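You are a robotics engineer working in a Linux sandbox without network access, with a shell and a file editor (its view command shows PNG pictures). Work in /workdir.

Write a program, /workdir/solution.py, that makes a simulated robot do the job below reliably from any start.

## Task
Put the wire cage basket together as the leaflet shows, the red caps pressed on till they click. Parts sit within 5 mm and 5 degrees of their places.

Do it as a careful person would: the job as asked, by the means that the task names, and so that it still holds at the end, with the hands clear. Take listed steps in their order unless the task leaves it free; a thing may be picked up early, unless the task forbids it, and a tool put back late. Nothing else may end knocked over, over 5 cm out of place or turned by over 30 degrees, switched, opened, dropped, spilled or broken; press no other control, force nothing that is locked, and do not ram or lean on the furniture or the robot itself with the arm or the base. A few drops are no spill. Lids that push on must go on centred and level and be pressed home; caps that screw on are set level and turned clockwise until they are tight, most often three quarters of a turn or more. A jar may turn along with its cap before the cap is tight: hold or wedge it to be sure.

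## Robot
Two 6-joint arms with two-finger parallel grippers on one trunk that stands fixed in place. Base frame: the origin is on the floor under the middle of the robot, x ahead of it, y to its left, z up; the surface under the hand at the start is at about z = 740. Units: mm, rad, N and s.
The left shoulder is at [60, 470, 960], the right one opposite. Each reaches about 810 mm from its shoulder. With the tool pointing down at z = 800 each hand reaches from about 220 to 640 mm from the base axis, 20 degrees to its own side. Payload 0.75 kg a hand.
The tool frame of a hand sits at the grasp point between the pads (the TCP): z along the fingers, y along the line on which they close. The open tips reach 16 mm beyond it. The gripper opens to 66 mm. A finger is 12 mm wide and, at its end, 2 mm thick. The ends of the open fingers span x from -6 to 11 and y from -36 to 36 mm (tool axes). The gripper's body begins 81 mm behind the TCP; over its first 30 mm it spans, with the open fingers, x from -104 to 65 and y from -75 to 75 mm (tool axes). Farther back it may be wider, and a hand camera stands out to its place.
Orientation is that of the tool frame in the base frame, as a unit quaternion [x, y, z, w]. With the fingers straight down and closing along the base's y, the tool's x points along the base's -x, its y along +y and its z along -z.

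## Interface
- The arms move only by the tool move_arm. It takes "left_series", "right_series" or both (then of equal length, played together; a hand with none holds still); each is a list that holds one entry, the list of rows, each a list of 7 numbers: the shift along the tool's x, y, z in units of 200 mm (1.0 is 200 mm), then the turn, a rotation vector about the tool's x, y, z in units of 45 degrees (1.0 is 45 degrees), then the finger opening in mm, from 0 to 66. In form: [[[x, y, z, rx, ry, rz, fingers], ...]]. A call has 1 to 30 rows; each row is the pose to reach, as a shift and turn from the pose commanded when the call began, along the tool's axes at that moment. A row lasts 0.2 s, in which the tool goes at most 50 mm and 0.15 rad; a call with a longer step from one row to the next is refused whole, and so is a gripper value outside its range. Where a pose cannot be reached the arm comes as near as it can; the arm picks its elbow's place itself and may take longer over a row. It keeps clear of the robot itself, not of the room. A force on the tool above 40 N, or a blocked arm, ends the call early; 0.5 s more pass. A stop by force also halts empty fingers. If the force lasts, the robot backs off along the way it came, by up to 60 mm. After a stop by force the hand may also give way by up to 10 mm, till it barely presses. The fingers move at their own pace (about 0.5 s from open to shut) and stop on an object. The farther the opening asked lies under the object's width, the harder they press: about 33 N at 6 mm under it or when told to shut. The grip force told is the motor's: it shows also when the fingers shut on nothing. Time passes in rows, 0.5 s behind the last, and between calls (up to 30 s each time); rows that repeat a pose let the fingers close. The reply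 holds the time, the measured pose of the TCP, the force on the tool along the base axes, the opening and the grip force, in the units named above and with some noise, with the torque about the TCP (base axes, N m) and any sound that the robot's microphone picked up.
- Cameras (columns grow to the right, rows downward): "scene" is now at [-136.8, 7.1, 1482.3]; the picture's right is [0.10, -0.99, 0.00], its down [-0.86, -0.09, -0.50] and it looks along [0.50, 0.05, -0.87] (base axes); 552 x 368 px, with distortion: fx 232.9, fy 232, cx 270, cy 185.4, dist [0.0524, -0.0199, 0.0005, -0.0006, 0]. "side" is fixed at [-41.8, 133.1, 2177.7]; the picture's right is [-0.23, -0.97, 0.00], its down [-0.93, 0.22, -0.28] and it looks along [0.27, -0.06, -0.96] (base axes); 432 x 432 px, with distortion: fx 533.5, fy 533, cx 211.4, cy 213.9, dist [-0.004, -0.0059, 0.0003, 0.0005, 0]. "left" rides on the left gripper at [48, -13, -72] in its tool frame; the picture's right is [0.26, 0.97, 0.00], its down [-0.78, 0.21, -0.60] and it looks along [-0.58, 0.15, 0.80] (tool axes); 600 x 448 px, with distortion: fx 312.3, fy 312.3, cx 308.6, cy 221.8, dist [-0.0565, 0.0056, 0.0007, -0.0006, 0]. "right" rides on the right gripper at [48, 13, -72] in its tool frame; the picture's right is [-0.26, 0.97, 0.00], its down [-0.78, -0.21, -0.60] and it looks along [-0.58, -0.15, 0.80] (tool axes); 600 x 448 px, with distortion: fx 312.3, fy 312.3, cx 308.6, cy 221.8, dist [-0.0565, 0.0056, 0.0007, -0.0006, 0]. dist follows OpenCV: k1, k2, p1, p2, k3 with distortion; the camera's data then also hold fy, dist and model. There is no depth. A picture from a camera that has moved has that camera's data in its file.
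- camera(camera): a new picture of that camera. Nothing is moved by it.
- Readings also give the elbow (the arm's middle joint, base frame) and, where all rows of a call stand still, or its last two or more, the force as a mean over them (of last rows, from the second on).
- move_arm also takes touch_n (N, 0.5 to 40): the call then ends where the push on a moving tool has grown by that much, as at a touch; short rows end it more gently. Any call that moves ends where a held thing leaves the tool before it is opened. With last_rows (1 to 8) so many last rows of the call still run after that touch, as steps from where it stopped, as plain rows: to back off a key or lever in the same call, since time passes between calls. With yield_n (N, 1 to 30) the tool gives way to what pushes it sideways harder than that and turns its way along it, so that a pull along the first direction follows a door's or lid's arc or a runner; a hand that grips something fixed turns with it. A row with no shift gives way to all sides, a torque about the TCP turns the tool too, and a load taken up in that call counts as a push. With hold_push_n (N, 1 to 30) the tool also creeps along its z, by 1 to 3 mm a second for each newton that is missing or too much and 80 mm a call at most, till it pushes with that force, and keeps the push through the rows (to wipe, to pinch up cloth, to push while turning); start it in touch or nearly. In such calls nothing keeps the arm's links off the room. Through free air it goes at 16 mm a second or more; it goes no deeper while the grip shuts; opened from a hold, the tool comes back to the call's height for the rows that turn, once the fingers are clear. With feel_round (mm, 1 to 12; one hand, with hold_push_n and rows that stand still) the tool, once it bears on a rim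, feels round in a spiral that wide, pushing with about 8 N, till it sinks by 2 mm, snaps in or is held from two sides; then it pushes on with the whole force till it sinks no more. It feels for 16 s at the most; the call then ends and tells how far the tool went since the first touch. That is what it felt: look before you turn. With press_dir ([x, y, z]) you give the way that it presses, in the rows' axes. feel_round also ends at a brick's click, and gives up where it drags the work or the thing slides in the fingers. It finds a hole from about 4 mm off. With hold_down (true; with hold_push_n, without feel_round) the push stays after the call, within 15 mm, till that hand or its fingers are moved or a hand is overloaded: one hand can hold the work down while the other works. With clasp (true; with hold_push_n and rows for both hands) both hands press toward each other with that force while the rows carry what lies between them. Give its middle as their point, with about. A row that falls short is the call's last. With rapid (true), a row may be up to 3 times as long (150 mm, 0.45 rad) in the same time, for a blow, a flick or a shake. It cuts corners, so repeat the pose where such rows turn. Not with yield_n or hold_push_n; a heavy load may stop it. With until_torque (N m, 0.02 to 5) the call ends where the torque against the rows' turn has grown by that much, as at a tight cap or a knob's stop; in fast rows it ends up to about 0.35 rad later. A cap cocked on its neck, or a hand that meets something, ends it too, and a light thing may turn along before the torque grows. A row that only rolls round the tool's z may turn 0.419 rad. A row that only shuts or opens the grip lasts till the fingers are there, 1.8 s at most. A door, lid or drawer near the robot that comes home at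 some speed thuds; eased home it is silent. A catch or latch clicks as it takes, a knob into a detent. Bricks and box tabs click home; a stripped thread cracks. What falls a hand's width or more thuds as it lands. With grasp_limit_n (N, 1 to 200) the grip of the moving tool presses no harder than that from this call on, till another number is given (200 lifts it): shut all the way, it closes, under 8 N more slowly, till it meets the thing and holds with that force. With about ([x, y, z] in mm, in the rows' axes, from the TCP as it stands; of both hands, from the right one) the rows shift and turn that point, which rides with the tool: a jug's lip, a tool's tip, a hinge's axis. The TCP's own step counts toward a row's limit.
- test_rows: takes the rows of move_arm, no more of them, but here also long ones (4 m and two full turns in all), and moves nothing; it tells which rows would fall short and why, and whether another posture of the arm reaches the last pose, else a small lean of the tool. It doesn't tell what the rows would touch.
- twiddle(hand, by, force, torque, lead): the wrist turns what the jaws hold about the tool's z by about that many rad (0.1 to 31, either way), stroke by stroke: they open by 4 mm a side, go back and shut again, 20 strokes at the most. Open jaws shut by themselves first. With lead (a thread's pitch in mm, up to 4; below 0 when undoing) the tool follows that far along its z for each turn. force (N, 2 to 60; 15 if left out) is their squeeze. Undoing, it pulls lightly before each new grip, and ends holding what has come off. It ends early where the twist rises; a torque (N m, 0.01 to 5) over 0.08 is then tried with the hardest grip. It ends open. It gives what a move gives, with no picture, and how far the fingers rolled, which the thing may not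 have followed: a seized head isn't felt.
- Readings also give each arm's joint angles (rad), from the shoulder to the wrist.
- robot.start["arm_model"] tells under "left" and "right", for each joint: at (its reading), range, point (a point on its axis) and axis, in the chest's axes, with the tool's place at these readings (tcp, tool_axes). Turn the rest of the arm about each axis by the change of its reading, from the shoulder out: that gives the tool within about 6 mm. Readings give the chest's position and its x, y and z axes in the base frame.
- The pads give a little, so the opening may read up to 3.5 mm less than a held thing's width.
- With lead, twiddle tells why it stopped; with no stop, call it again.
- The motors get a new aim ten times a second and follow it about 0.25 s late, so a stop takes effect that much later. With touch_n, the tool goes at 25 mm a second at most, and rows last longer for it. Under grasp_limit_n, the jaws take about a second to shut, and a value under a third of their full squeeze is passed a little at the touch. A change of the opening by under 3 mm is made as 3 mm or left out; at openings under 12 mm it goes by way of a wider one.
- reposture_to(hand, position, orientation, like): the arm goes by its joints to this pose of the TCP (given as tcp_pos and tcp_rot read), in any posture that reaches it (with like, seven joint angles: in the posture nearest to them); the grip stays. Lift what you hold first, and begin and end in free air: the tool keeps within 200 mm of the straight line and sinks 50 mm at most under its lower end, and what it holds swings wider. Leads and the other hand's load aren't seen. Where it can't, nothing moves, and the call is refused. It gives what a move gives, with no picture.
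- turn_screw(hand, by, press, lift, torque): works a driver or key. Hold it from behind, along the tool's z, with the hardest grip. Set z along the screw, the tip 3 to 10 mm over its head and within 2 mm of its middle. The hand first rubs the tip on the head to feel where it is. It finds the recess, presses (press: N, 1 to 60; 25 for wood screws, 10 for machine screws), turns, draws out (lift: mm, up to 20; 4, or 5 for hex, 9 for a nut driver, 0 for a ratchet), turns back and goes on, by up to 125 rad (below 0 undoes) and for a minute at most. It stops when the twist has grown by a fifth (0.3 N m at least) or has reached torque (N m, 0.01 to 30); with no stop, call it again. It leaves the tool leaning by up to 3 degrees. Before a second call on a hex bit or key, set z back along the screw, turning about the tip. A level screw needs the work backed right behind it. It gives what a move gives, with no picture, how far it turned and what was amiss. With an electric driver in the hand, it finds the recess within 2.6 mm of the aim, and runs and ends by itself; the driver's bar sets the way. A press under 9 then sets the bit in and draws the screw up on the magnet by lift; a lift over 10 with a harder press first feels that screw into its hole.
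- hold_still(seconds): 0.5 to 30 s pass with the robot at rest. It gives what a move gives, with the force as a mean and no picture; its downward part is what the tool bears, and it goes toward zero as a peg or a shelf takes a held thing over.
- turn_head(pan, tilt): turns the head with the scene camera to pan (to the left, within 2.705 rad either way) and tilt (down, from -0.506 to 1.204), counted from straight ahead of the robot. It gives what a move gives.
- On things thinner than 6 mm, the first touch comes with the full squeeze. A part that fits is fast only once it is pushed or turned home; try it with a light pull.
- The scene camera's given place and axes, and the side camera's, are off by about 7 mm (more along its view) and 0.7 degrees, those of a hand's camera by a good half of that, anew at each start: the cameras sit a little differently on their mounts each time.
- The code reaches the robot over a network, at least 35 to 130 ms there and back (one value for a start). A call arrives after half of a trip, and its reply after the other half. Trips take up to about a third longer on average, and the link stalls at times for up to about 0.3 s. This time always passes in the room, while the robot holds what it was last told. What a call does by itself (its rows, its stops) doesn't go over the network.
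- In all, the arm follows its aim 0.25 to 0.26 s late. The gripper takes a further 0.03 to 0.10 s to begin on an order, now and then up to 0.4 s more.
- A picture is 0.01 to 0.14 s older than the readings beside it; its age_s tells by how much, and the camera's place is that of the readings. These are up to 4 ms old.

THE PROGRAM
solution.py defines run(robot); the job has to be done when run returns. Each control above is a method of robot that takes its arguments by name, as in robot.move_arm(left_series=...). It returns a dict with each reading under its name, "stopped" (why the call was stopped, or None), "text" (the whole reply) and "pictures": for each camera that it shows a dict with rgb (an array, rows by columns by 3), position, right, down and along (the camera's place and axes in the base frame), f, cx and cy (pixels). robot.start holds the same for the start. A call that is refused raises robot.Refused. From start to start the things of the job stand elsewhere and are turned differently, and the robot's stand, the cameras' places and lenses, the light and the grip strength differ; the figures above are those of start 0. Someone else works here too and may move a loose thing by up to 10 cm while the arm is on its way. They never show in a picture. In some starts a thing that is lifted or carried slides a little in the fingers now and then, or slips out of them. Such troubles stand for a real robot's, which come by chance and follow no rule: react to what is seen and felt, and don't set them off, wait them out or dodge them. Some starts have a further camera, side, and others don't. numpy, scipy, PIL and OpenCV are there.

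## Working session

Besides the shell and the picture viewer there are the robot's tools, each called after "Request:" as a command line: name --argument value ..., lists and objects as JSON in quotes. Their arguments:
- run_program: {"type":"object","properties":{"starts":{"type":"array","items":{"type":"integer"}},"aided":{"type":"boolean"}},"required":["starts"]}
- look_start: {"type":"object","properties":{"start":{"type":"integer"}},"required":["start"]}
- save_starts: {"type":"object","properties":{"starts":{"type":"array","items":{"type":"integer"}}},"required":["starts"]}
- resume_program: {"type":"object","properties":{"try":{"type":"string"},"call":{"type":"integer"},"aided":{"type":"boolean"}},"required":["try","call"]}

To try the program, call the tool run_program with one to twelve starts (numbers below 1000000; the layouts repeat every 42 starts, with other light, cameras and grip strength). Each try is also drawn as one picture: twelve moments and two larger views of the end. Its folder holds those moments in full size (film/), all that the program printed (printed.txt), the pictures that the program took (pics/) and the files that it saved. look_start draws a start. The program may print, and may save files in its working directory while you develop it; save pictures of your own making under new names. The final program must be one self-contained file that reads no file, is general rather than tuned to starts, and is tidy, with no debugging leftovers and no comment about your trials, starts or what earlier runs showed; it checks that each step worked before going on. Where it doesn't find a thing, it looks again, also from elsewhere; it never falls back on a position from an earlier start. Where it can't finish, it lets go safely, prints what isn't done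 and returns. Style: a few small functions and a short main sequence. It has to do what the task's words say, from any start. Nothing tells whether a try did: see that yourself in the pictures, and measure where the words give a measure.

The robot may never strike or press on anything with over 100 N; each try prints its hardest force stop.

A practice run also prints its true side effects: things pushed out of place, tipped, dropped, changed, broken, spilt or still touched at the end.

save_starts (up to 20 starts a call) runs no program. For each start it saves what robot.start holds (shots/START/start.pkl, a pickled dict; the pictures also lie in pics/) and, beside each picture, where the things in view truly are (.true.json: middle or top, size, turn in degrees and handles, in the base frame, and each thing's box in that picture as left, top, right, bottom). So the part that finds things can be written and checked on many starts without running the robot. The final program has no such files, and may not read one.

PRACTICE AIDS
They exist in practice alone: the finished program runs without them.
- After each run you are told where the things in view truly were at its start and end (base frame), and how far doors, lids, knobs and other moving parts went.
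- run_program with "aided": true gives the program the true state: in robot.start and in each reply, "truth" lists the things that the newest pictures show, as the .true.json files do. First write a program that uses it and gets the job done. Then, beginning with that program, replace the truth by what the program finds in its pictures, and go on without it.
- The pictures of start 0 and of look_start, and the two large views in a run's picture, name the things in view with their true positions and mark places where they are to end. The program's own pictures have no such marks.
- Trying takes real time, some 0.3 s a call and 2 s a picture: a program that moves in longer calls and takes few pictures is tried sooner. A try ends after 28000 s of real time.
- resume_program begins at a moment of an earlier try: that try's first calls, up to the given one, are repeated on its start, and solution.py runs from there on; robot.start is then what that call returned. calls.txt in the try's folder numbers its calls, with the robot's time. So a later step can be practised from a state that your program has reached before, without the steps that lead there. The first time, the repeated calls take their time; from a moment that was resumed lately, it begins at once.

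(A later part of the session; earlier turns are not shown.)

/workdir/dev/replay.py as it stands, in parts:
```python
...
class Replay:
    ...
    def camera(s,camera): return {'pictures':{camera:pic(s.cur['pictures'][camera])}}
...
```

Request:
resume_program --try "030_start240" --call 554 --aided true

```text
start 240: the program ran to its end; ended at 1134 s after 1 calls; force stops 0; side effects: none; picture: runs/031_start240/film.png
truly, at the start (base frame, mm): basket deck middle [534.0, 94.0, 774.0], turned -89.0 degrees; corner post middle [657.0, -181.0, 825.0], turned -83.0 degrees; corner post middle [665.0, -253.0, 825.0], turned -83.0 degrees; corner post middle [577.0, -190.0, 825.0], turned -83.0 degrees; corner post middle [585.0, -262.0, 825.0], turned -83.0 degrees; long wire panel middle [622.0, 422.0, 813.0], turned -86.0 degrees; long wire panel middle [558.0, 417.0, 813.0], turned -86.0 degrees; short wire panel middle [493.0, 412.0, 813.0], turned -86.0 degrees; short wire panel middle [428.0, 407.0, 813.0], turned -86.0 degrees; low wire divider middle [363.0, 402.0, 800.0], turned -86.0 degrees; post cap middle [408.0, -109.0, 749.0], turned 2.0 degrees; post cap middle [495.0, -310.0, 749.0], turned 70.0 degrees; post cap middle [376.0, -326.0, 749.0], turned 34.0 degrees; post cap middle [585.0, -108.0, 749.0], turned -75.0 degrees; panel rack middle [492.0, 412.0, 765.0], turned -86.0 degrees
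truly, at the end (base frame, mm): basket deck middle [534.0, 94.0, 774.0], turned -89.0 degrees; corner post middle [444.0, 220.0, 827.0], turned -179.0 degrees; corner post middle [448.0, -36.0, 827.0], turned -89.0 degrees; corner post middle [620.0, 223.0, 827.0], turned 89.0 degrees; corner post middle [624.0, -33.0, 827.0], turned -179.0 degrees; long wire panel middle [446.0, 93.0, 833.0], turned -89.0 degrees; long wire panel middle [622.0, 95.0, 833.0], turned -89.0 degrees; short wire panel middle [531.0, 222.0, 833.0], turned -179.0 degrees; short wire panel middle [535.0, -35.0, 833.0], turned 1.0 degrees; low wire divider middle [533.0, 94.0, 820.0], turned -179.0 degrees; post cap middle [620.0, 223.0, 906.0], turned 43.0 degrees; post cap middle [495.0, -310.0, 749.0], turned 70.0 degrees; post cap middle [447.0, -36.0, 907.0], turned -67.0 degrees; post cap middle [585.0, -108.0, 749.0], turned -75.0 degrees; post stand middle [621.0, -222.0, 755.0], turned -84.0 degrees; leaflet middle [789.0, 89.0, 873.0], turned -89.0 degrees
truly, parts that move: light switch rocker turns from -7 (shut) to 7 (open) degrees: 7 at the start, 7 to 7 on the way, 7 at the end
taken
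{'name': 'post cap', 'centre': [620.0, 223.0, 906.0], 'size': [36.0, 36.0, 18.0], 'yaw': 43.0, 'tilt': 0, 'foot_top_z': [897.0, 915.0]}
{'name': 'post cap', 'centre': [495.0, -310.0, 749.0], 'size': [36.0, 36.0, 18.0], 'yaw': 70.0, 'tilt': 0, 'foot_top_z': [740.0, 758.0]}
{'name': 'post cap', 'centre': [447.0, -36.0, 907.0], 'size': [36.0, 36.0, 18.0], 'yaw': -67.0, 'tilt': 0, 'foot_top_z': [898.0, 916.0]}
{'name': 'post cap', 'centre': [585.0, -108.0, 749.0], 'size': [36.0, 36.0, 18.0], 'yaw': -75.0, 'tilt': 0, 'foot_top_z': [740.0, 758.0]}
```

```bash
cd /workdir; for f in $(grep -l "plan relay" runs/02[5-9]_*/printed.txt); do echo == $f; grep -A22 "plan relay" $f | grep -E "relay|lower|entered|gripped|wiggle|snap|click" | cut -c1-190 | head -14; done | head -120
```

```text
(no output)
```

Request:
resume_program --try "030_start240" --call 558 --aided true

```text
start 240: the program ran to its end; ended at 1140 s after 1 calls; force stops 0; side effects: cage cap2 is still touched; picture: runs/032_start240/film.png
truly, at the start (base frame, mm): basket deck middle [534.0, 94.0, 774.0], turned -89.0 degrees; corner post middle [657.0, -181.0, 825.0], turned -83.0 degrees; corner post middle [665.0, -253.0, 825.0], turned -83.0 degrees; corner post middle [577.0, -190.0, 825.0], turned -83.0 degrees; corner post middle [585.0, -262.0, 825.0], turned -83.0 degrees; long wire panel middle [622.0, 422.0, 813.0], turned -86.0 degrees; long wire panel middle [558.0, 417.0, 813.0], turned -86.0 degrees; short wire panel middle [493.0, 412.0, 813.0], turned -86.0 degrees; short wire panel middle [428.0, 407.0, 813.0], turned -86.0 degrees; low wire divider middle [363.0, 402.0, 800.0], turned -86.0 degrees; post cap middle [408.0, -109.0, 749.0], turned 2.0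 degrees; post cap middle [495.0, -310.0, 749.0], turned 70.0 degrees; post cap middle [376.0, -326.0, 749.0], turned 34.0 degrees; post cap middle [585.0, -108.0, 749.0], turned -75.0 degrees; panel rack middle [492.0, 412.0, 765.0], turned -86.0 degrees
truly, at the end (base frame, mm): basket deck middle [534.0, 94.0, 774.0], turned -89.0 degrees; corner post middle [444.0, 220.0, 827.0], turned -179.0 degrees; corner post middle [448.0, -36.0, 828.0], turned -89.0 degrees; corner post middle [620.0, 223.0, 827.0], turned 89.0 degrees; corner post middle [624.0, -33.0, 827.0], turned -179.0 degrees; long wire panel middle [446.0, 93.0, 833.0], turned -89.0 degrees; long wire panel middle [622.0, 95.0, 833.0], turned -89.0 degrees; short wire panel middle [531.0, 222.0, 833.0], turned -179.0 degrees; short wire panel middle [535.0, -35.0, 833.0], turned 1.0 degrees; low wire divider middle [533.0, 94.0, 820.0], turned -179.0 degrees; post cap middle [620.0, 223.0, 906.0], turned 43.0 degrees; post cap middle [495.0, -310.0, 749.0], turned 70.0 degrees; post cap middle [448.0, -36.0, 907.0], turned -67.0 degrees; post cap middle [585.0, -108.0, 749.0], turned -75.0 degrees; post stand middle [621.0, -222.0, 755.0], turned -84.0 degrees; leaflet middle [789.0, 89.0, 873.0], turned -89.0 degrees
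01, -0.11, -0.07]
left_grip_width: 34.6
left_grip_force: 33.1
left_joint angles: [0.969, 0.693, 0.0, 1.103, -0.279, 0.859, -2.519]
left_elbow: [194.8, 274.1, 1152.8]
right_tcp_pos: [472.8, -470.2, 1345.0]
right_tcp_rot: [0.0, 0.749, 0.0, 0.663]
right_contact_force: [1.0, 0.8, 1.6]
right_mean force: [1.67, -0.08, 0.99]
right_wrist_torque: [0.0, 0.04, -0.03]
right_grip_width: 55.0
right_grip_force: 0.0
right_joint angles: [0.0, -0.408, 0.0, 1.602, 0.002, 0.499, -0.002]
right_elbow: [-4.0, -469.9, 1259.1]
left joints allow a turn about the tool's z of: [0.524, -5.585]
chest position: [-0.1, -0.0, 959.9]
chest axes: [[1.0, 0.0, 0.0], [0.0, 1.0, 0.0], [0.0, 0.0, 1.0]]
head pan, tilt: [0.0, 0.848]
{'name': 'post cap', 'centre': [620.0, 223.0, 906.0], 'size': [36.0, 36.0, 18.0], 'yaw': 43.0, 'tilt': 0, 'foot_top_z': [897.0, 915.0]}
{'name': 'post cap', 'centre': [495.0, -310.0, 749.0], 'size': [36.0, 36.0, 18.0], 'yaw': 70.0, 'tilt': 0, 'foot_top_z': [740.0, 758.0]}
{'name': 'post cap', 'centre': [448.0, -36.0, 907.0], 'size': [36.0, 36.0, 18.0], 'yaw': -67.0, 'tilt': 0, 'foot_top_z': [898.0, 916.0]}
{'name': 'post cap', 'centre': [585.0, -108.0, 749.0], 'size': [36.0, 36.0, 18.0], 'yaw': -75.0, 'tilt': 0, 'foot_top_z': [740.0, 758.0]}
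```

```bash
cd /workdir; ls runs/029_*/ | head -20; cat dev/lg.sh; cat > solution.py <<'E'
def run(robot):
    print(robot.start['text'][:420])
    print({k: v for k, v in robot.start.items() if 'sound' in k or 'heard' in k})
    r = robot.camera(camera='scene')
    for t in r['truth']:
        if abs(t['centre'][0] - 448) < 10 and abs(t['centre'][1] + 36) < 10:
            print(t)
E
```

```text
runs/029_start231/:
calls.txt
film
film.png
log.txt
o0004.jpg
o0006.jpg
o0010.jpg
o0012.jpg
o0018.jpg
o0020.jpg
o0022.jpg
o0024.jpg
o0026.jpg
o0029.jpg
o0031.jpg
o0033.jpg
o0035.jpg
o0039.jpg
o0041.jpg
#!/bin/bash
# lg.sh run a b
awk -F'[][ ]' -v a=$2 -v b=$3 '$2>=a && $2<=b' /workdir/runs/$1/log.txt | cut -c1-${4:-170}
```

Request:
resume_program --try "030_start240" --call 558 --aided true

```text
start 240: the program ran to its end; ended at 1140 s after 1 calls; force stops 0; side effects: cage cap2 is still touched; picture: runs/033_start240/film.png
truly, at the start (base frame, mm): basket deck middle [534.0, 94.0, 774.0], turned -89.0 degrees; corner post middle [657.0, -181.0, 825.0], turned -83.0 degrees; corner post middle [665.0, -253.0, 825.0], turned -83.0 degrees; corner post middle [577.0, -190.0, 825.0], turned -83.0 degrees; corner post middle [585.0, -262.0, 825.0], turned -83.0 degrees; long wire panel middle [622.0, 422.0, 813.0], turned -86.0 degrees; long wire panel middle [558.0, 417.0, 813.0], turned -86.0 degrees; short wire panel middle [493.0, 412.0, 813.0], turned -86.0 degrees; short wire panel middle [428.0, 407.0, 813.0], turned -86.0 degrees; low wire divider middle [363.0, 402.0, 800.0], turned -86.0 degrees; post cap middle [408.0, -109.0, 749.0], turned 2.0 degrees; post cap middle [495.0, -310.0, 749.0], turned 70.0 degrees; post cap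 middle [376.0, -326.0, 749.0], turned 34.0 degrees; post cap middle [585.0, -108.0, 749.0], turned -75.0 degrees; panel rack middle [492.0, 412.0, 765.0], turned -86.0 degrees
truly, at the end (base frame, mm): basket deck middle [534.0, 94.0, 774.0], turned -89.0 degrees; corner post middle [444.0, 220.0, 827.0], turned -179.0 degrees; corner post middle [448.0, -36.0, 828.0], turned -89.0 degrees; corner post middle [620.0, 223.0, 827.0], turned 89.0 degrees; corner post middle [624.0, -33.0, 827.0], turned -179.0 degrees; long wire panel middle [446.0, 93.0, 833.0], turned -89.0 degrees; long wire panel middle [622.0, 95.0, 833.0], turned -89.0 degrees; short wire panel middle [531.0, 222.0, 833.0], turned -179.0 degrees; short wire panel middle [535.0, -35.0, 833.0], turned 1.0 degrees; low wire divider middle [533.0, 94.0, 820.0], turned -179.0 degrees; post cap middle [620.0, 223.0, 906.0], turned 43.0 degrees; post cap middle [495.0, -310.0, 749.0], turned 70.0 degrees; post cap middle [448.0, -36.0, 907.0], turned -67.0 degrees; post cap middle [585.0, -108.0, 749.0], turned -75.0 degrees; post stand middle [621.0, -222.0, 755.0], turned -84.0 degrees; leaflet middle [789.0, 89.0, 873.0], turned -89.0 degrees
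time: 1139.5
left_tcp_pos: [448.5, -20.9, 914.8]
left_tcp_rot: [0.937, -0.226, 0.255, 0.083]
left_contact_force: [0.5, -0.5, 0.6]
left_mean force: [-0.8, 0.7, -0.43]
left_wrist_torque: [-0.01, -0.11, -0.07]
left_grip_width: 34.6
left_grip_force: 33.1
left_joint angles: [0.969, 0.693, 0.0, 1.103, -0.279, 0.859, -2.519]
left_elbow: [194.8, 274.1, 1152.8]
right_tcp_pos: [472.8, -470.2, 1345.0]
right_tcp_rot: [0.0, 0.749
{}
{'name': 'corner post', 'centre': [448.0, -36.0, 828.0], 'size': [28.0, 28.0, 155.0], 'yaw': -89.0, 'tilt': 0, 'foot_top_z': [750.0, 905.0]}
{'name': 'post cap', 'centre': [448.0, -36.0, 907.0], 'size': [36.0, 36.0, 18.0], 'yaw': -67.0, 'tilt': 0, 'foot_top_z': [898.0, 916.0]}
```

```bash
cd /workdir; for f in $(grep -l "plan relay" runs/02[5-9]_*/log.txt); do echo == $f; grep -A40 "plan relay" $f | grep -E "relay|lower|entered|gripped|wiggle|snap|click|sound" | cut -c1-170 | head -9; done | head -110; grep -h -i -E "snap|click" runs/029_*/log.txt | head -5
```

```text
== runs/025_start162/log.txt
[573 1104s] plan relay [ 458.4 -124.   897.5]
[584 1129s]   lower [-0.9  0.3  8.5  0.5  0.6  0. ] [-2.2  8.1  8.2  1.8  5.3 -0.8]
[585 1130s]   lower [ 1.3 -0.7  6.   0.4  0.6  0. ] [-1.   8.8 -1.4  0.1  8.   0.3]
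[586 1132s]   lower [ 2.2 -1.7  6.3  0.4  0.6 -0. ] [ 2.   6.4 -5.7 -3.4  5.7  3.7]
[587 1133s]   lower [ 2.9 -2.   6.3  0.7  0.8 -0. ] [ 1.2  6.  -5.7 -2.2  4.1  3.5]
[588 1135s]   lower [ 2.1 -1.4  2.5  1.1  1.4 -0. ] [-0.   6.8  4.3  1.2 -3.   3.4]
[589 1136s]   lower [ 1.6 -1.6  1.7 -0.2 -0.2 -0. ] [ -1.   41.9 -10.3   1.4   8.3   1. ]
[590 1136s] entered [ 0.9 -1.6  1.6 -0.5 -0.1  0. ] est-true [1.2 2.3 0.2] yaw -34.0 tilt 2
[600 1163s] gripped 34.70 est-true [-1.   4.4  1.2] yaw -33.0 tilt 1
== runs/026_start168/log.txt
[611 1235s] plan relay [ 351.3 -123.1  897.3]
[621 1261s]   lower [-0.3 -0.1  9.5  1.6  1.6  0. ] [ 0.9  3.3  8.9 -4.  -4.1 -5.2]
[622 1262s]   lower [-0.7  0.3  4.2  0.2  0.1 -0. ] [-3.1 33.3  1.6 -4.2  3.1 -0.6]
[623 1264s]   lower [ 0.2 -0.7  3.2 -0.1 -0.2 -0. ] [-3.5 -4.6 11.6 -0.9 -4.2  1.4]
[624 1265s]   lower [-0.1 -0.6  2.2 -0.  -0.  -0. ] [-4.1 -4.9  8.3 -1.5 -5.8  2. ]
[625 1267s]   lower [-0.1 -0.5  2.2  0.   0.  -0. ] [-4.8 -7.1  7.8 -1.6 -3.4  1. ]
[625 1267s] wiggle [-0.1 -0.5  2.2  0.   0.  -0. ] est-true [ 2.8 -4.1  1.6] yaw 138.0 tilt 5
[628 1276s]   lower [ 0.3 -1.   2.6 -0.3 -0.1 -0. ] [ 1.6 -0.5  7.8 -7.5  1.5  2.2]
[629 1277s]   lower [ 0.4 -0.9  2.7 -0.3 -0.1 -0. ] [ 1.3 -3.5  8.1 -8.7 -4.2  3. ]
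== runs/027_start204/log.txt
[504 980s] plan relay [ 456.9 -125.   897.6]
[514 1004s]   lower [ 0.1  0.2  7.6  0.7  0.7 -0. ] [-0.9  3.1  9.9 -0.  -0.7  3.3]
[515 1005s]   lower [-0.2 -0.1  3.5  0.7  1.1  0. ] [-0.4  2.2  8.9  1.1 -0.   1.1]
[516 1006s]   lower [0.5 0.2 1.9 0.9 0.9 0. ] [ 1.  -1.5 10.5  0.1 -2.4 -3.1]
[517 1006s] entered [0.5 0.2 1.5 0.8 1.  0. ] est-true [-0.1  3.2  0. ] yaw 146.0 tilt 2
[527 1034s] gripped 34.60 est-true [-1.   3.1  1. ] yaw 146.0 tilt 0
[539 1062s]   lower [-1.   0.4  8.4 -0.9 -1.6 -0. ] [ -3.3  14.4   2.1  26.9  -4.4 -18.2]
[540 1064s]   lower [-1.8  0.1  8.9  0.3  0.5 -0. ] [ -0.4  45.4  -8.2  19.6   6.9 -16.1]
[541 1066s]   lower [-0.3 -0.4  5.5 -0.3 -0.6 -0. ] [  3.7  30.1   3.6  14.6   5.7 -10.6]
== runs/027_start210/log.txt
[474 934s] plan relay [ 350.7 -122.9  897.3]
[483 959s]   lower [0.  0.2 9.1 1.1 1.2 0. ] [-2.5 -1.3 11.5 -0.7 -4.8 -3. ]
[484 960s]   lower [-0.8  0.8  6.9  1.2  1.4  0. ] [-2.  -7.4 12.8  3.1 -2.6 -9. ]
[485 962s]   lower [-0.9  0.9  1.6  1.6  1.8 -0. ] [-1.9 -1.7  7.6  3.8  3.3 -6.2]
[486 962s] entered [-1.1  0.8  1.3  0.8  3.4 -0. ] est-true [ 0.7 -3.9 -0.5] yaw -43.0 tilt 3
[499 995s] gripped 34.30 est-true [ 0.7 -2.9 -0.9] yaw -43.0 tilt 0
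[513 1036s]   lower [ 0.7 -0.4 10.4 -0.1  0.   0. ] [-0.8 34.3  4.2  4.5  3.7 -1.1]
[514 1037s]   lower [ 0.3 -0.8  4.5  0.2  0.   0. ] [ 3.8  6.6 10.5  1.5  0.3 -1.9]
[515 1039s]   lower [-0.1 -0.8  1.   0.2 -0.4 -0. ] [3.4 6.  6.1 2.7 1.8 1.9]
== runs/027_start216/log.txt
[437 878s] plan relay [363.3 -46.7 896.7]
[447 912s]   lower [ 0.2 -0.1  7.1  1.5  1.1 -0. ] [0.7 8.  6.7 2.  2.8 1.1]
[448 913s]   lower [ 0.  -0.1  4.   1.7  1.3  0. ] [0.6 4.8 8.3 0.8 2.5 0.3]
[449 914s]   lower [ 0.1 -0.5  0.9  1.8  1.4  0. ] [ 0.9  5.3  7.8 -1.9  1.3  0.4]
[450 914s] entered [ 0.1 -0.3  0.9  2.   1.4 -0. ] est-true [ 5.5  1.1 -1. ] yaw 99.0 tilt 3
[461 951s] gripped 34.00 est-true [5.1 3.2 1.6] yaw 99.0 tilt 0
[475 993s]   lower [ 0.4  0.   8.1  0.6 -0.4  0. ] [ 1.9  4.5  9.8 -5.2 -0.5  0.6]
[476 995s]   lower [-0.6 -0.9  6.6  0.3 -0.3 -0. ] [ 1.6 -0.8 10.  -1.4 -1.8 -0.5]
[477 996s]   lower [ 0.5  0.7  1.4  0.8 -0.7  0. ] [ -0.5   0.4  12.7   5.6  -2.7 -11.6]
== runs/028_start223/log.txt
[495 973s] plan relay [372.8 -58.1 897.4]
[504 999s]   lower [-0.7  0.1  8.   0.7  1.1  0. ] [ 0.3  3.7 12.2 -1.7 -6.2 -3.7]
[505 1000s]   lower [0.1 0.  2.1 1.  1.2 0. ] [-1.1  4.7 10.3  0.1 -6.  -4.9]
[506 1001s]   lower [-0.1 -0.1  1.4  0.9  1.4  0. ] [-0.5  1.7  8.4  0.8 -4.4 -5.7]
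[507 1001s] entered [0.1 0.3 0.8 0.9 1.7 0. ] est-true [-1.2  7.  -0.8] yaw 43.0 tilt 3
[518 1033s] gripped 34.20 est-true [-1.4  8.5  1.2] yaw 43.0 tilt 0
[532 1072s]   lower [-0.6 -1.2 10.9  0.2 -0.2  0. ] [-6.6  5.1  5.5  8.9 -8.7 -7.2]
[533 1074s]   lower [ 0.6  1.1  3.8  1.3 -0.5 -0. ] [-4.3  9.7  5.3  6.9  0.  -6.6]
[534 1075s]   lower [-0.3  0.3  0.7  1.2 -0.4 -0. ] [-0.4  7.7  4.4  4.7  5.  -2. ]
== runs/028_start224/log.txt
[550 1059s] plan relay [507.9 -76.5 897.2]
[560 1087s]   lower [-0.5 -0.5  7.6  0.   0.1  0. ] [-4.4  9.8 12.1  5.4 -3.3 -9.1]
[561 1088s]   lower [ 0.2 -0.9  6.8 -0.1 -0.1 -0. ] [-3.4  2.   9.4  0.2 -1.4  0.6]
[562 1090s]   lower [ 0.  -0.6  6.5 -0.1  0.1 -0. ] [-1.  -2.5 10.2 -3.4 -5.1  2.3]
[563 1091s]   lower [-0.6  0.1  1.4  0.4  0.4 -0. ] [-0.6  1.4 10.  -2.6 -1.3  3.1]
[564 1091s] entered [-0.5  0.2  0.6  0.2  0.6 -0. ] est-true [ 0.4 -0.2 -0.1] yaw 172.0 tilt 1
[577 1124s] gripped 34.60 est-true [0.  0.8 0.2] yaw 172.0 tilt 0
[588 1151s]   lower [-0.1  0.9  8.3 -0.2  1.9  0. ] [ 2.4 23.2  9.1 -3.4 -1.6  7.5]
[589 1152s]   lower [ 0.3 -0.4  2.7 -1.6  0.8  0. ] [-3.8 10.5  7.5  3.4 -4.6  0.2]
== runs/028_start228/log.txt
[486 946s] plan relay [402.2 -58.2 897.4]
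[497 975s]   lower [ 0.6 -0.4  7.2  1.2  1.8  0. ] [ 3.7 11.9  4.4 -6.4  5.   4.7]
[498 976s]   lower [ 2.2 -1.8  7.9 -0.3 -0.4  0. ] [  2.9  43.4 -18.4  -4.8  15.6   3.9]
[499 978s]   lower [ 0.8 -0.6  2.8  0.2  0.1  0. ] [ 0.5  8.9  3.5 -0.6 -4.1 -3.2]
[500 979s]   lower [ 0.  -0.2  1.8  0.2  0.3  0. ] [-0.8  4.8  1.9  0.3 -2.4 -4. ]
[501 979s] entered [ 0.  -0.1  1.7  0.2  0.6  0. ] est-true [ 4.1 -2.7  0.2] yaw 122.0 tilt 4
[514 1014s] gripped 34.10 est-true [ 3.9 -2.   2.1] yaw 122.0 tilt 0
[529 1054s]   lower [ 0.   0.2  7.8 -0.8 -1.7 -0. ] [-0.5  9.4  7.6  3.1  7.7  4.1]
[530 1056s]   lower [-1.3  0.7  7.3 -0.5 -1.6  0. ] [ 0.6  1.9  9.2 -2.6  2.3  2.4]
== runs/029_start231/log.txt
[432 872s] plan relay [327.7 -80.7 897.6]
[442 904s]   lower [-0.1 -0.3  6.5 -1.7  1.8 -0. ] [-2.5  9.3  6.9 -0.6  3.5  1.6]
[443 906s]   lower [ 0.5  0.9  3.1  0.2  0.1 -0. ] [-3.2 38.3 -6.1  4.9  8.2  0.6]
[444 908s]   lower [ 0.4  0.4  0.9 -0.3  0.   0. ] [-0.7  6.3  4.3 -0.8 -0.9 -0.8]
[445 908s] entered [ 0.4  0.3  0.7 -0.8 -0.3  0. ] est-true [-0.7 -0.3  0.4] yaw 166.0 tilt 2
[458 945s] gripped 34.60 est-true [-0.9  0.   1.7] yaw 166.0 tilt 0
[473 988s]   lower [ 0.6  0.7  6.3 -0.1 -0.7  0. ] [-1.7  9.4 10.9 -0.1 -1.1 -5.2]
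[474 990s]   lower [-0.   0.1  1.9 -0.6 -0.5 -0. ] [-1.3  7.1  9.8 -1.3  4.3 -0.2]
[475 990s] entered [ 0.   0.2  1.3 -0.5 -0.  -0. ] est-true [-1.   0.5 -0.4] yaw 136.0 tilt 0
== runs/029_start235/log.txt
[486 970s] plan relay [ 400.9 -163.5  897.4]
[495 995s]   lower [ 0.5 -0.5  9.2  1.4  1.5  0. ] [ 2.5  1.6 10.2 -1.4 -6.1 -2.2]
[496 997s]   lower [-1.   0.3  3.7  0.1  0.2 -0. ] [-0.5 32.8  2.1  1.   2.2  0.2]
[497 998s]   lower [-0.1 -0.1  0.9  0.1  0.2 -0. ] [-0.4  1.2  9.4 -2.4 -0.3  5.5]
[498 998s] entered [-0.1  0.1  0.3 -0.1  0.5 -0. ] est-true [ 4.8 -1.9 -0.2] yaw 45.0 tilt 1
[508 1028s] gripped 34.80 est-true [ 3.5 -1.4 -0.6] yaw 45.0 tilt 0
[519 1054s]   lower [ 0.4 -0.4  9.8 -1.  -2.3 -0. ] [ 2.2  8.4  9.7  2.8  6.1 -1.6]
[520 1056s]   lower [-0.5 -0.5  6.5 -0.1  0.2  0. ] [ 0.4 40.   3.9 10.3  2.5 -2.7]
[521 1058s]   lower [ 0.1  0.9  3.  -1.7  1.  -0. ] [ 2.7 24.1 10.3 -3.8  4.2  8.4]
== runs/029_start245/log.txt
[449 882s] plan relay [ 425.5 -119.5  897.4]
[459 908s]   lower [ 1.5 -1.1  9.8  1.1  1.   0. ] [ 2.9  3.   9.1 -0.3 -3.7  0.4]
[460 910s]   lower [-0.2 -0.2  6.4  1.7  1.6 -0. ] [ 1.3  2.9  8.3  1.1 -3.   1.5]
[461 912s]   lower [-0.6  0.5  1.2  0.2  0.1  0. ] [-1.1 35.1  2.1  1.3  3.8  0. ]
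[462 912s] entered [-0.7  0.5  0.7  0.2  0.5  0. ] est-true [-3.4  5.4 -1. ] yaw 14.0 tilt 1
[477 946s] gripped 34.30 est-true [-3.7  5.1  0.3] yaw 14.0 tilt 0
[489 974s]   lower [-0.   1.3 10.6 -0.8 -0.7 -0. ] [-6.1  2.5 14.2  6.2 -4.8  3.3]
[490 976s]   lower [ 0.4  0.7  6.  -0.8 -1.3 -0. ] [-6.3  4.2 10.5  8.  -5.  -1.2]
[491 977s]   lower [ 0.5  0.4  1.5 -0.8 -1.7  0. ] [-6.1  3.8  9.8  8.7  0.8 -5.9]
[478 996s] !! move_arm ['heard: snap']
[522 1096s] !! move_arm ['heard: snap']
[562 1182s] !! move_arm ['heard: snap']
[594 1241s] !! move_arm ['heard: snap']
[486 962s] !! move_arm ['heard: snap']
```

```bash
cd /workdir; cat > solution.py <<'E'
def run(robot):
    print([l for l in robot.start['text'].split('\n') if 'heard' in l or 'left_tcp_pos' in l or 'left_contact' in l or 'left_grip' in l])
    r = robot.camera(camera='scene')
    for t in r['truth']:
        if abs(t['centre'][0] - 448) < 10 and abs(t['centre'][1] + 36) < 10:
            print(t)
E
```

```text
(no output)
```

Request:
resume_program --try "030_start240" --call 558 --aided true

```text
start 240: the program ran to its end; ended at 1140 s after 1 calls; force stops 0; side effects: cage cap2 is still touched; picture: runs/034_start240/film.png
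truly, at the start (base frame, mm): basket deck middle [534.0, 94.0, 774.0], turned -89.0 degrees; corner post middle [657.0, -181.0, 825.0], turned -83.0 degrees; corner post middle [665.0, -253.0, 825.0], turned -83.0 degrees; corner post middle [577.0, -190.0, 825.0], turned -83.0 degrees; corner post middle [585.0, -262.0, 825.0], turned -83.0 degrees; long wire panel middle [622.0, 422.0, 813.0], turned -86.0 degrees; long wire panel middle [558.0, 417.0, 813.0], turned -86.0 degrees; short wire panel middle [493.0, 412.0, 813.0], turned -86.0 degrees; short wire panel middle [428.0, 407.0, 813.0], turned -86.0 degrees; low wire divider middle [363.0, 402.0, 800.0], turned -86.0 degrees; post cap middle [408.0, -109.0, 749.0], turned 2.0 degrees; post cap middle [495.0, -310.0, 749.0], turned 70.0 degrees; post cap middle [376.0, -326.0, 749.0], turned 34.0 degrees; post cap middle [585.0, -108.0, 749.0], turned -75.0 degrees; panel rack middle [492.0, 412.0, 765.0], turned -86.0 degrees
truly, at the end (base frame, mm): basket deck middle [534.0, 94.0, 774.0], turned -89.0 degrees; corner post middle [444.0, 220.0, 827.0], turned -179.0 degrees; corner post middle [448.0, -36.0, 828.0], turned -89.0 degrees; corner post middle [620.0, 223.0, 827.0], turned 89.0 degrees; corner post middle [624.0, -33.0, 827.0], turned -179.0 degrees; long wire panel middle [446.0, 93.0, 833.0], turned -89.0 degrees; long wire panel middle [622.0, 95.0, 833.0], turned -89.0 degrees; short wire panel middle [531.0, 222.0, 833.0], turned -179.0 degrees; short wire panel middle [535.0, -35.0, 833.0], turned 1.0 degrees; low wire divider middle [533.0, 94.0, 820.0], turned -179.0 degrees; post cap middle [620.0, 223.0, 906.0], turned 43.0 degrees; post cap middle [495.0, -310.0, 749.0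], turned 70.0 degrees; post cap middle [448.0, -36.0, 907.0], turned -67.0 degrees; post cap middle [585.0, -108.0, 749.0], turned -75.0 degrees; post stand middle [621.0, -222.0, 755.0], turned -84.0 degrees; leaflet middle [789.0, 89.0, 873.0], turned -89.0 degrees
['left_tcp_pos: [448.5, -20.9, 914.8]', 'left_contact_force: [0.5, -0.5, 0.6]', 'left_grip_width: 34.6', 'left_grip_force: 33.1']
{'name': 'corner post', 'centre': [448.0, -36.0, 828.0], 'size': [28.0, 28.0, 155.0], 'yaw': -89.0, 'tilt': 0, 'foot_top_z': [750.0, 905.0]}
{'name': 'post cap', 'centre': [448.0, -36.0, 907.0], 'size': [36.0, 36.0, 18.0], 'yaw': -67.0, 'tilt': 0, 'foot_top_z': [898.0, 916.0]}
```

Request:
resume_program --try "030_start240" --call 559 --aided true

```text
start 240: the program ran to its end; ended at 1142 s after 1 calls; force stops 0; side effects: cage cap2 is still touched; picture: runs/035_start240/film.png
truly, at the start (base frame, mm): basket deck middle [534.0, 94.0, 774.0], turned -89.0 degrees; corner post middle [657.0, -181.0, 825.0], turned -83.0 degrees; corner post middle [665.0, -253.0, 825.0], turned -83.0 degrees; corner post middle [577.0, -190.0, 825.0], turned -83.0 degrees; corner post middle [585.0, -262.0, 825.0], turned -83.0 degrees; long wire panel middle [622.0, 422.0, 813.0], turned -86.0 degrees; long wire panel middle [558.0, 417.0, 813.0], turned -86.0 degrees; short wire panel middle [493.0, 412.0, 813.0], turned -86.0 degrees; short wire panel middle [428.0, 407.0, 813.0], turned -86.0 degrees; low wire divider middle [363.0, 402.0, 800.0], turned -86.0 degrees; post cap middle [408.0, -109.0, 749.0], turned 2.0 degrees; post cap middle [495.0, -310.0, 749.0], turned 70.0 degrees; post cap middle [376.0, -326.0, 749.0], turned 34.0 degrees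; post cap middle [585.0, -108.0, 749.0], turned -75.0 degrees; panel rack middle [492.0, 412.0, 765.0], turned -86.0 degrees
truly, at the end (base frame, mm): basket deck middle [534.0, 94.0, 774.0], turned -89.0 degrees; corner post middle [444.0, 220.0, 827.0], turned -179.0 degrees; corner post middle [447.0, -37.0, 875.0], turned -89.0 degrees; corner post middle [620.0, 223.0, 827.0], turned 89.0 degrees; corner post middle [624.0, -33.0, 827.0], turned -179.0 degrees; long wire panel middle [446.0, 93.0, 833.0], turned -89.0 degrees; long wire panel middle [622.0, 95.0, 833.0], turned -89.0 degrees; short wire panel middle [531.0, 222.0, 833.0], turned -179.0 degrees; short wire panel middle [536.0, -35.0, 833.0], turned 1.0 degrees; low wire divider middle [533.0, 94.0, 820.0], turned -179.0 degrees; post cap middle [620.0, 223.0, 906.0], turned 43.0 degrees; post cap middle [495.0, -310.0, 749.0], turned 70.0 degrees; post cap middle [447.0, -37.0, 955.0], turned -67.0 degrees; post cap middle [585.0, -108.0, 749.0], turned -75.0 degrees; post stand middle [621.0, -222.0, 755.0], turned -84.0 degrees; leaflet middle [789.0, 89.0, 873.0], turned -89.0 degrees
['left_tcp_pos: [447.3, -22.8, 961.7]', 'left_contact_force: [1.7, -1.9, -3.9]', 'left_grip_width: 34.6', 'left_grip_force: 33.6']
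{'name': 'corner post', 'centre': [447.0, -37.0, 875.0], 'size': [28.0, 28.0, 155.0], 'yaw': -89.0, 'tilt': 0, 'foot_top_z': [797.0, 952.0]}
{'name': 'post cap', 'centre': [447.0, -37.0, 954.0], 'size': [36.0, 36.0, 18.0], 'yaw': -67.0, 'tilt': 0, 'foot_top_z': [945.0, 964.0]}
```

Request:
resume_program --try "030_start240" --call 557 --aided true

```text
start 240: the program ran to its end; ended at 1138 s after 1 calls; force stops 0; side effects: none; picture: runs/036_start240/film.png
truly, at the start (base frame, mm): basket deck middle [534.0, 94.0, 774.0], turned -89.0 degrees; corner post middle [657.0, -181.0, 825.0], turned -83.0 degrees; corner post middle [665.0, -253.0, 825.0], turned -83.0 degrees; corner post middle [577.0, -190.0, 825.0], turned -83.0 degrees; corner post middle [585.0, -262.0, 825.0], turned -83.0 degrees; long wire panel middle [622.0, 422.0, 813.0], turned -86.0 degrees; long wire panel middle [558.0, 417.0, 813.0], turned -86.0 degrees; short wire panel middle [493.0, 412.0, 813.0], turned -86.0 degrees; short wire panel middle [428.0, 407.0, 813.0], turned -86.0 degrees; low wire divider middle [363.0, 402.0, 800.0], turned -86.0 degrees; post cap middle [408.0, -109.0, 749.0], turned 2.0 degrees; post cap middle [495.0, -310.0, 749.0], turned 70.0 degrees; post cap middle [376.0, -326.0, 749.0], turned 34.0 degrees; post cap middle [585.0, -108.0, 749.0], turned -75.0 degrees; panel rack middle [492.0, 412.0, 765.0], turned -86.0 degrees
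truly, at the end (base frame, mm): basket deck middle [534.0, 94.0, 774.0], turned -89.0 degrees; corner post middle [444.0, 220.0, 827.0], turned -179.0 degrees; corner post middle [448.0, -36.0, 827.0], turned -89.0 degrees; corner post middle [620.0, 223.0, 827.0], turned 89.0 degrees; corner post middle [624.0, -33.0, 827.0], turned -179.0 degrees; long wire panel middle [446.0, 93.0, 833.0], turned -89.0 degrees; long wire panel middle [622.0, 95.0, 833.0], turned -89.0 degrees; short wire panel middle [531.0, 222.0, 833.0], turned -179.0 degrees; short wire panel middle [535.0, -35.0, 833.0], turned 1.0 degrees; low wire divider middle [533.0, 94.0, 820.0], turned -179.0 degrees; post cap middle [620.0, 223.0, 906.0], turned 43.0 degrees; post cap middle [495.0, -310.0, 749.0], turned 70.0 degrees; post cap middle [447.0, -36.0, 907.0], turned -67.0 degrees; post cap middle [585.0, -108.0, 749.0], turned -75.0 degrees; post stand middle [621.0, -222.0, 755.0], turned -84.0 degrees; leaflet middle [789.0, 89.0, 873.0], turned -89.0 degrees
['left_tcp_pos: [448.5, -20.8, 914.7]', 'left_contact_force: [-1.9, 3.1, -1.0]', 'left_grip_width: 55.0', 'left_grip_force: 0.2']
{'name': 'corner post', 'centre': [448.0, -36.0, 827.0], 'size': [28.0, 28.0, 155.0], 'yaw': -89.0, 'tilt': 0, 'foot_top_z': [750.0, 905.0]}
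{'name': 'post cap', 'centre': [447.0, -36.0, 907.0], 'size': [36.0, 36.0, 18.0], 'yaw': -67.0, 'tilt': 0, 'foot_top_z': [898.0, 916.0]}
```

```bash
cd /workdir; cat > solution.py <<'E'
def show(robot, r):
    print([l for l in r['text'].split('\n') if 'heard' in l or 'left_tcp_pos' in l or 'left_contact' in l or 'left_grip' in l])
    r = robot.camera(camera='scene')
    print('  ', r['text'], [t['centre'] for t in r['truth'] if abs(t['centre'][0] - 448) < 20 and abs(t['centre'][1] + 36) < 20])
def run(robot):
    show(robot, robot.move_arm(left_series=[[[0]*6+[0]]*2]))
    show(robot, robot.move_arm(left_series=[[[0]*6+[0]]*2]))
    from scipy.spatial.transform import Rotation
    R = Rotation.from_quat(robot.start['left_tcp_rot']).as_matrix()
    up = (R.T @ [0, 0, 12 / 200]).tolist()
    show(robot, robot.move_arm(left_series=[[up+[0]*4]*2]))
E
```

```text
(no output)
```

Request:
resume_program --try "030_start240" --call 557 --aided true

```text
start 240: the program ran to its end; ended at 1142 s after 6 calls; force stops 0; side effects: cage cap2 is still touched; picture: runs/037_start240/film.png
truly, at the start (base frame, mm): basket deck middle [534.0, 94.0, 774.0], turned -89.0 degrees; corner post middle [657.0, -181.0, 825.0], turned -83.0 degrees; corner post middle [665.0, -253.0, 825.0], turned -83.0 degrees; corner post middle [577.0, -190.0, 825.0], turned -83.0 degrees; corner post middle [585.0, -262.0, 825.0], turned -83.0 degrees; long wire panel middle [622.0, 422.0, 813.0], turned -86.0 degrees; long wire panel middle [558.0, 417.0, 813.0], turned -86.0 degrees; short wire panel middle [493.0, 412.0, 813.0], turned -86.0 degrees; short wire panel middle [428.0, 407.0, 813.0], turned -86.0 degrees; low wire divider middle [363.0, 402.0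, 800.0], turned -86.0 degrees; post cap middle [408.0, -109.0, 749.0], turned 2.0 degrees; post cap middle [495.0, -310.0, 749.0], turned 70.0 degrees; post cap middle [376.0, -326.0, 749.0], turned 34.0 degrees; post cap middle [585.0, -108.0, 749.0], turned -75.0 degrees; panel rack middle [492.0, 412.0, 765.0], turned -86.0 degrees
truly, at the end (base frame, mm): basket deck middle [534.0, 94.0, 774.0], turned -89.0 degrees; corner post middle [444.0, 220.0, 827.0], turned -179.0 degrees; corner post middle [447.0, -35.0, 831.0], turned -89.0 degrees; corner post middle [620.0, 223.0, 827.0], turned 89.0 degrees; corner post middle [624.0, -33.0, 827.0], turned -179.0 degrees; long wire panel middle [446.0, 93.0, 833.0], turned -89.0 degrees; long wire panel middle [622.0, 95.0, 833.0], turned -89.0 degrees; short wire panel middle [531.0, 222.0, 833.0], turned -179.0 degrees; short wire panel middle [535.0, -34.0, 833.0], turned 1.0 degrees; low wire divider middle [533.0, 94.0, 820.0], turned -179.0 degrees; post cap middle [620.0, 223.0, 906.0], turned 43.0 degrees; post cap middle [495.0, -310.0, 749.0], turned 70.0 degrees; post cap middle [447.0, -35.0, 911.0], turned -66.0 degrees; post cap middle [585.0, -108.0, 749.0], turned -75.0 degrees; post stand middle [621.0, -222.0, 755.0], turned -84.0 degrees; leaflet middle [789.0, 89.0, 873.0], turned -89.0 degrees
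['left_tcp_pos: [448.5, -20.9, 914.8]', 'left_contact_force: [0.3, -0.6, -0.2]', 'left_grip_width: 34.6', 'left_grip_force: 33.0']
   taken [[448.0, -36.0, 828.0], [448.0, -36.0, 907.0]]
['left_tcp_pos: [448.5, -20.8, 914.8]', 'left_contact_force: [0.1, 0.0, -0.6]', 'left_grip_width: 34.6', 'left_grip_force: 33.2']
   taken [[448.0, -36.0, 828.0], [448.0, -36.0, 907.0]]
['left_tcp_pos: [447.3, -20.4, 918.0]', 'left_contact_force: [-1.1, 0.7, -4.5]', 'left_grip_width: 34.6', 'left_grip_force: 33.3']
   taken [[447.0, -35.0, 831.0], [447.0, -35.0, 911.0]]
```

```bash
cd /workdir; cat > solution.py <<'E'
import time
def show(robot, r):
    print([l for l in r['text'].split('\n') if 'heard' in l or 'right_tcp_pos' in l or 'right_contact' in l or 'right_grip' in l])
    r = robot.camera(camera='scene')
    print('  ', r['text'], [t['centre'] for t in r['truth'] if abs(t['centre'][0] - 448) < 20 and abs(t['centre'][1] + 36) < 20])
def run(robot):
    show(robot, robot.start)
    time.sleep(1.0)
    show(robot, robot.move_arm(right_series=[[[0]*6+[55]]*2]))
E
```

```text
(no output)
```

Request:
resume_program --try "030_start240" --call 544 --aided true

```text
start 240: the program ran to its end; ended at 1111 s after 3 calls; force stops 0; side effects: none; picture: runs/038_start240/film.png
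truly, at the start (base frame, mm): basket deck middle [534.0, 94.0, 774.0], turned -89.0 degrees; corner post middle [657.0, -181.0, 825.0], turned -83.0 degrees; corner post middle [665.0, -253.0, 825.0], turned -83.0 degrees; corner post middle [577.0, -190.0, 825.0], turned -83.0 degrees; corner post middle [585.0, -262.0, 825.0], turned -83.0 degrees; long wire panel middle [622.0, 422.0, 813.0], turned -86.0 degrees; long wire panel middle [558.0, 417.0, 813.0], turned -86.0 degrees; short wire panel middle [493.0, 412.0, 813.0], turned -86.0 degrees; short wire panel middle [428.0, 407.0, 813.0], turned -86.0 degrees; low wire divider middle [363.0, 402.0, 800.0], turned -86.0 degrees; post cap middle [408.0, -109.0, 749.0], turned 2.0 degrees; post cap middle [495.0, -310.0, 749.0], turned 70.0 degrees; post cap middle [376.0, -326.0, 749.0], turned 34.0 degrees; post cap middle [585.0, -108.0, 749.0], turned -75.0 degrees; panel rack middle [492.0, 412.0, 765.0], turned -86.0 degrees
truly, at the end (base frame, mm): basket deck middle [534.0, 94.0, 774.0], turned -89.0 degrees; corner post middle [444.0, 220.0, 827.0], turned -179.0 degrees; corner post middle [448.0, -36.0, 827.0], turned -89.0 degrees; corner post middle [620.0, 223.0, 827.0], turned 89.0 degrees; corner post middle [624.0, -33.0, 827.0], turned -179.0 degrees; long wire panel middle [446.0, 93.0, 833.0], turned -89.0 degrees; long wire panel middle [622.0, 95.0, 833.0], turned -89.0 degrees; short wire panel middle [531.0, 222.0, 833.0], turned -179.0 degrees; short wire panel middle [535.0, -35.0, 833.0], turned 1.0 degrees; low wire divider middle [533.0, 94.0, 820.0], turned -179.0 degrees; post cap middle [620.0, 223.0, 906.0], turned 43.0 degrees; post cap middle [495.0, -310.0, 749.0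], turned 70.0 degrees; post cap middle [447.0, -36.0, 907.0], turned -67.0 degrees; post cap middle [585.0, -108.0, 749.0], turned -75.0 degrees; post stand middle [621.0, -222.0, 755.0], turned -84.0 degrees; leaflet middle [789.0, 89.0, 873.0], turned -89.0 degrees
truly, parts that move: light switch rocker turns from -7 (shut) to 7 (open) degrees: 7 at the start, 7 to 7 on the way, 7 at the end
['right_tcp_pos: [443.2, -23.1, 919.4]', 'right_contact_force: [3.6, 4.5, 7.7]', 'right_grip_width: 34.0', 'right_grip_force: 33.2']
   taken [[447.0, -36.0, 828.0], [447.0, -36.0, 907.0]]
['right_tcp_pos: [442.0, -25.2, 916.5]', 'right_contact_force: [-4.0, -6.0, -1.1]', 'right_grip_width: 55.0', 'right_grip_force: 0.1', 'heard: snap']
   taken [[448.0, -36.0, 827.0], [447.0, -36.0, 907.0]]
```

```bash
cd /workdir; cp dev/old/solution_030.py solution.py; cd dev; cat dry.py; cat sub.py; grep -n "CAP" src/2*.py src/70_plan.py src/78_hunt.py src/75_survey.py src/60_room.py src/68_route.py | cut -c1-200
```

```text
"""dry run of all planning: python3 dry.py [-v] layouts"""
exec(open('/workdir/dev/plantest.py').read().split("if __name__")[0])
truths=lambda n:pickle.load(open('/workdir/dev/layouts.pkl','rb'))[n]
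V='-v' in sys.argv;L=[]
def describe(g):
    p=(g@PAD)[:3,3];return f"{p[0]:.0f},{p[2]:.0f}/{np.arccos(-g[2,2].clip(-1,1))/DEG:.0f}"
def true_of(t): return ''
def note(*a):
    if V and a[0][0]!=' ' and a[0] not in('hover','entered','placed','gripped'): print(*a)
    if a[0]=='plan': L.append(f" {a[1][0]}{a[2]:.0f}{'w' if abs(int(a[4].split(',')[0]))>30 else '^' if ',125' in a[4] else ''}")
    if a[0]=='plan handover': L.append('H')
    if a[0]=='few gazes': L.append(f'(g{a[1]})')
    if a[0]=='  tilt' and a[1]>33: L.append(f'/{a[1]}')
    if a[0]=='  pull': L.append('<')
    if a[0]=='plan relay': L.append('R')
    if a[0]=='tight route': L.append(f'(t{a[2][0]:.0f})')
    if a[0]=='TROUBLE': L.append(f'[{a[1]}]');raise KeyError
def send(s,aims,opening=None):
    s.opening=float(s.opening if opening is None else opening);s.aim=aims[-1];s.bias=0;c=s.command_for(s.aim);s.q=s.q+np.sign(d:=2*s.aim-c-s.q)*(abs(d)-(s.command_for(s.aim,1)-c)).clip(0);s.width=s.opening or s.span;s.room.rows+=len(aims)+3
Arm.send=send;Arm.reposture=lambda *a:None
def press(s,*a,**k): s.room.snaps+=1
Arm.press=press
Room.picture=lambda s,a=None:(None,None);Room.study=lambda s,*a:{t:(99,1) for t in s.things};Room.remember=lambda s:None;Room.choose=lambda *a:None;Room.take=lambda *a:None
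Fake.hold_still=lambda *a,**k:None;Fake.Refused=OSError
def loose_parts(room,kind,n): P=[p for p in room.all(kind) if p not in room.seated.values()];return [p for p in P if kind is CAP and p.parent] or P
def setup(n):
    room=fake_room(n%100);deck=room.all(DECK)[0];room.rows=0;z=doubt_of(.1,.1)
    room.front=min([deck.pose[0,3]-185]+[c.pose[0,3]-50 for c in room.all(CAP)])
    while len(room.all(CAP))<4: room.add(CAP,None,shift(room.front+50,deck.pose[1,3]-200-60*len(room.all(CAP)),TABLE),z)
    if n>=100:
        r=np.random.default_rng(n);b=room.belief
        for a in room.arms:
            for sl in (a.offsets,a.base.slots): b.mean[sl]=r.normal(size=6)*np.sqrt(b.cov[sl,sl])
        e=r.normal(size=2)*4
        for t in room.things:
            if not t.parent: t.local=shift(*e)@t.local
    for a in room.arms: a.aim=a.command_for(PARKED)
    return room,deck
if __name__=='__main__':
 for n in [int(x) for x in sys.argv[1:] if x!='-v']:
    t=time.time();L.clear()
    try:
        room,deck=setup(n);survey=lambda r:deck;KIND=DECK;get_ready(room)
        for seat in frame_seats(deck): KIND=seat.kind;fill(room,seat)
        for seat in cap_seats(room.all(POST)): KIND=CAP;fill(room,seat)
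    except (KeyError,IndexError) as e: L.append(repr(e))
    print(n,''.join(L),f'| {room.rows/5:.0f}s cpu{time.time()-t:.0f}',flush=True)
def sub(f,a,b):
    f='/workdir/dev/'+('src/' if f[0].isdigit() else '')+f+('' if '.' in f else '.py')
    s=open(f).read();assert s.count(a)==1,(f,a,s.count(a));open(f,'w').write(s.replace(a,b))
def swap(f,a,z,b):
    "replace from a up to (not including) z; z=None: to the end"
    f='/workdir/dev/'+('src/' if f[0].isdigit() else '')+f+('' if '.' in f else '.py')
    s=open(f).read();i=s.index(a);j=s.index(z,i+1) if z else len(s);open(f,'w').write(s[:i]+b+s[j:])
src/25_things.py:78:DECK_TOP, CLIP_TOP, TENON, POST_TOP, STUD_TOP, CAP_TOP = 32.0, 68.0, 22.0, 147.0, 155.0, 18.0
src/25_things.py:177:    return Kind('cap', shape, (-17, 17, -17, 17, 0, CAP_TOP), None, 35, 48, grasps)
src/25_things.py:189:DECK, POST, CAP, LEAFLET = deck_kind(), post_kind(), cap_kind(), leaflet_kind()
src/70_plan.py:131:        elif put.arm is not pick.arm and part.kind is not CAP:
src/78_hunt.py:47:        shade = 30 * colour_maps(view, self.eye)['red'] if part.kind is CAP else view.image.mean(2) / view.grain
src/75_survey.py:24:    doubt = doubt_of((3, 3, 0.2), 0.05) if thing.kind is CAP else doubt_of((8, 8, 0.2), (0.05, 0.05, 3))
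src/68_route.py:33:    pits += [(deck.pose, (-115, 115, -75, 75, 0, 900)) for deck in room.all(DECK) if load.kind is CAP]
```

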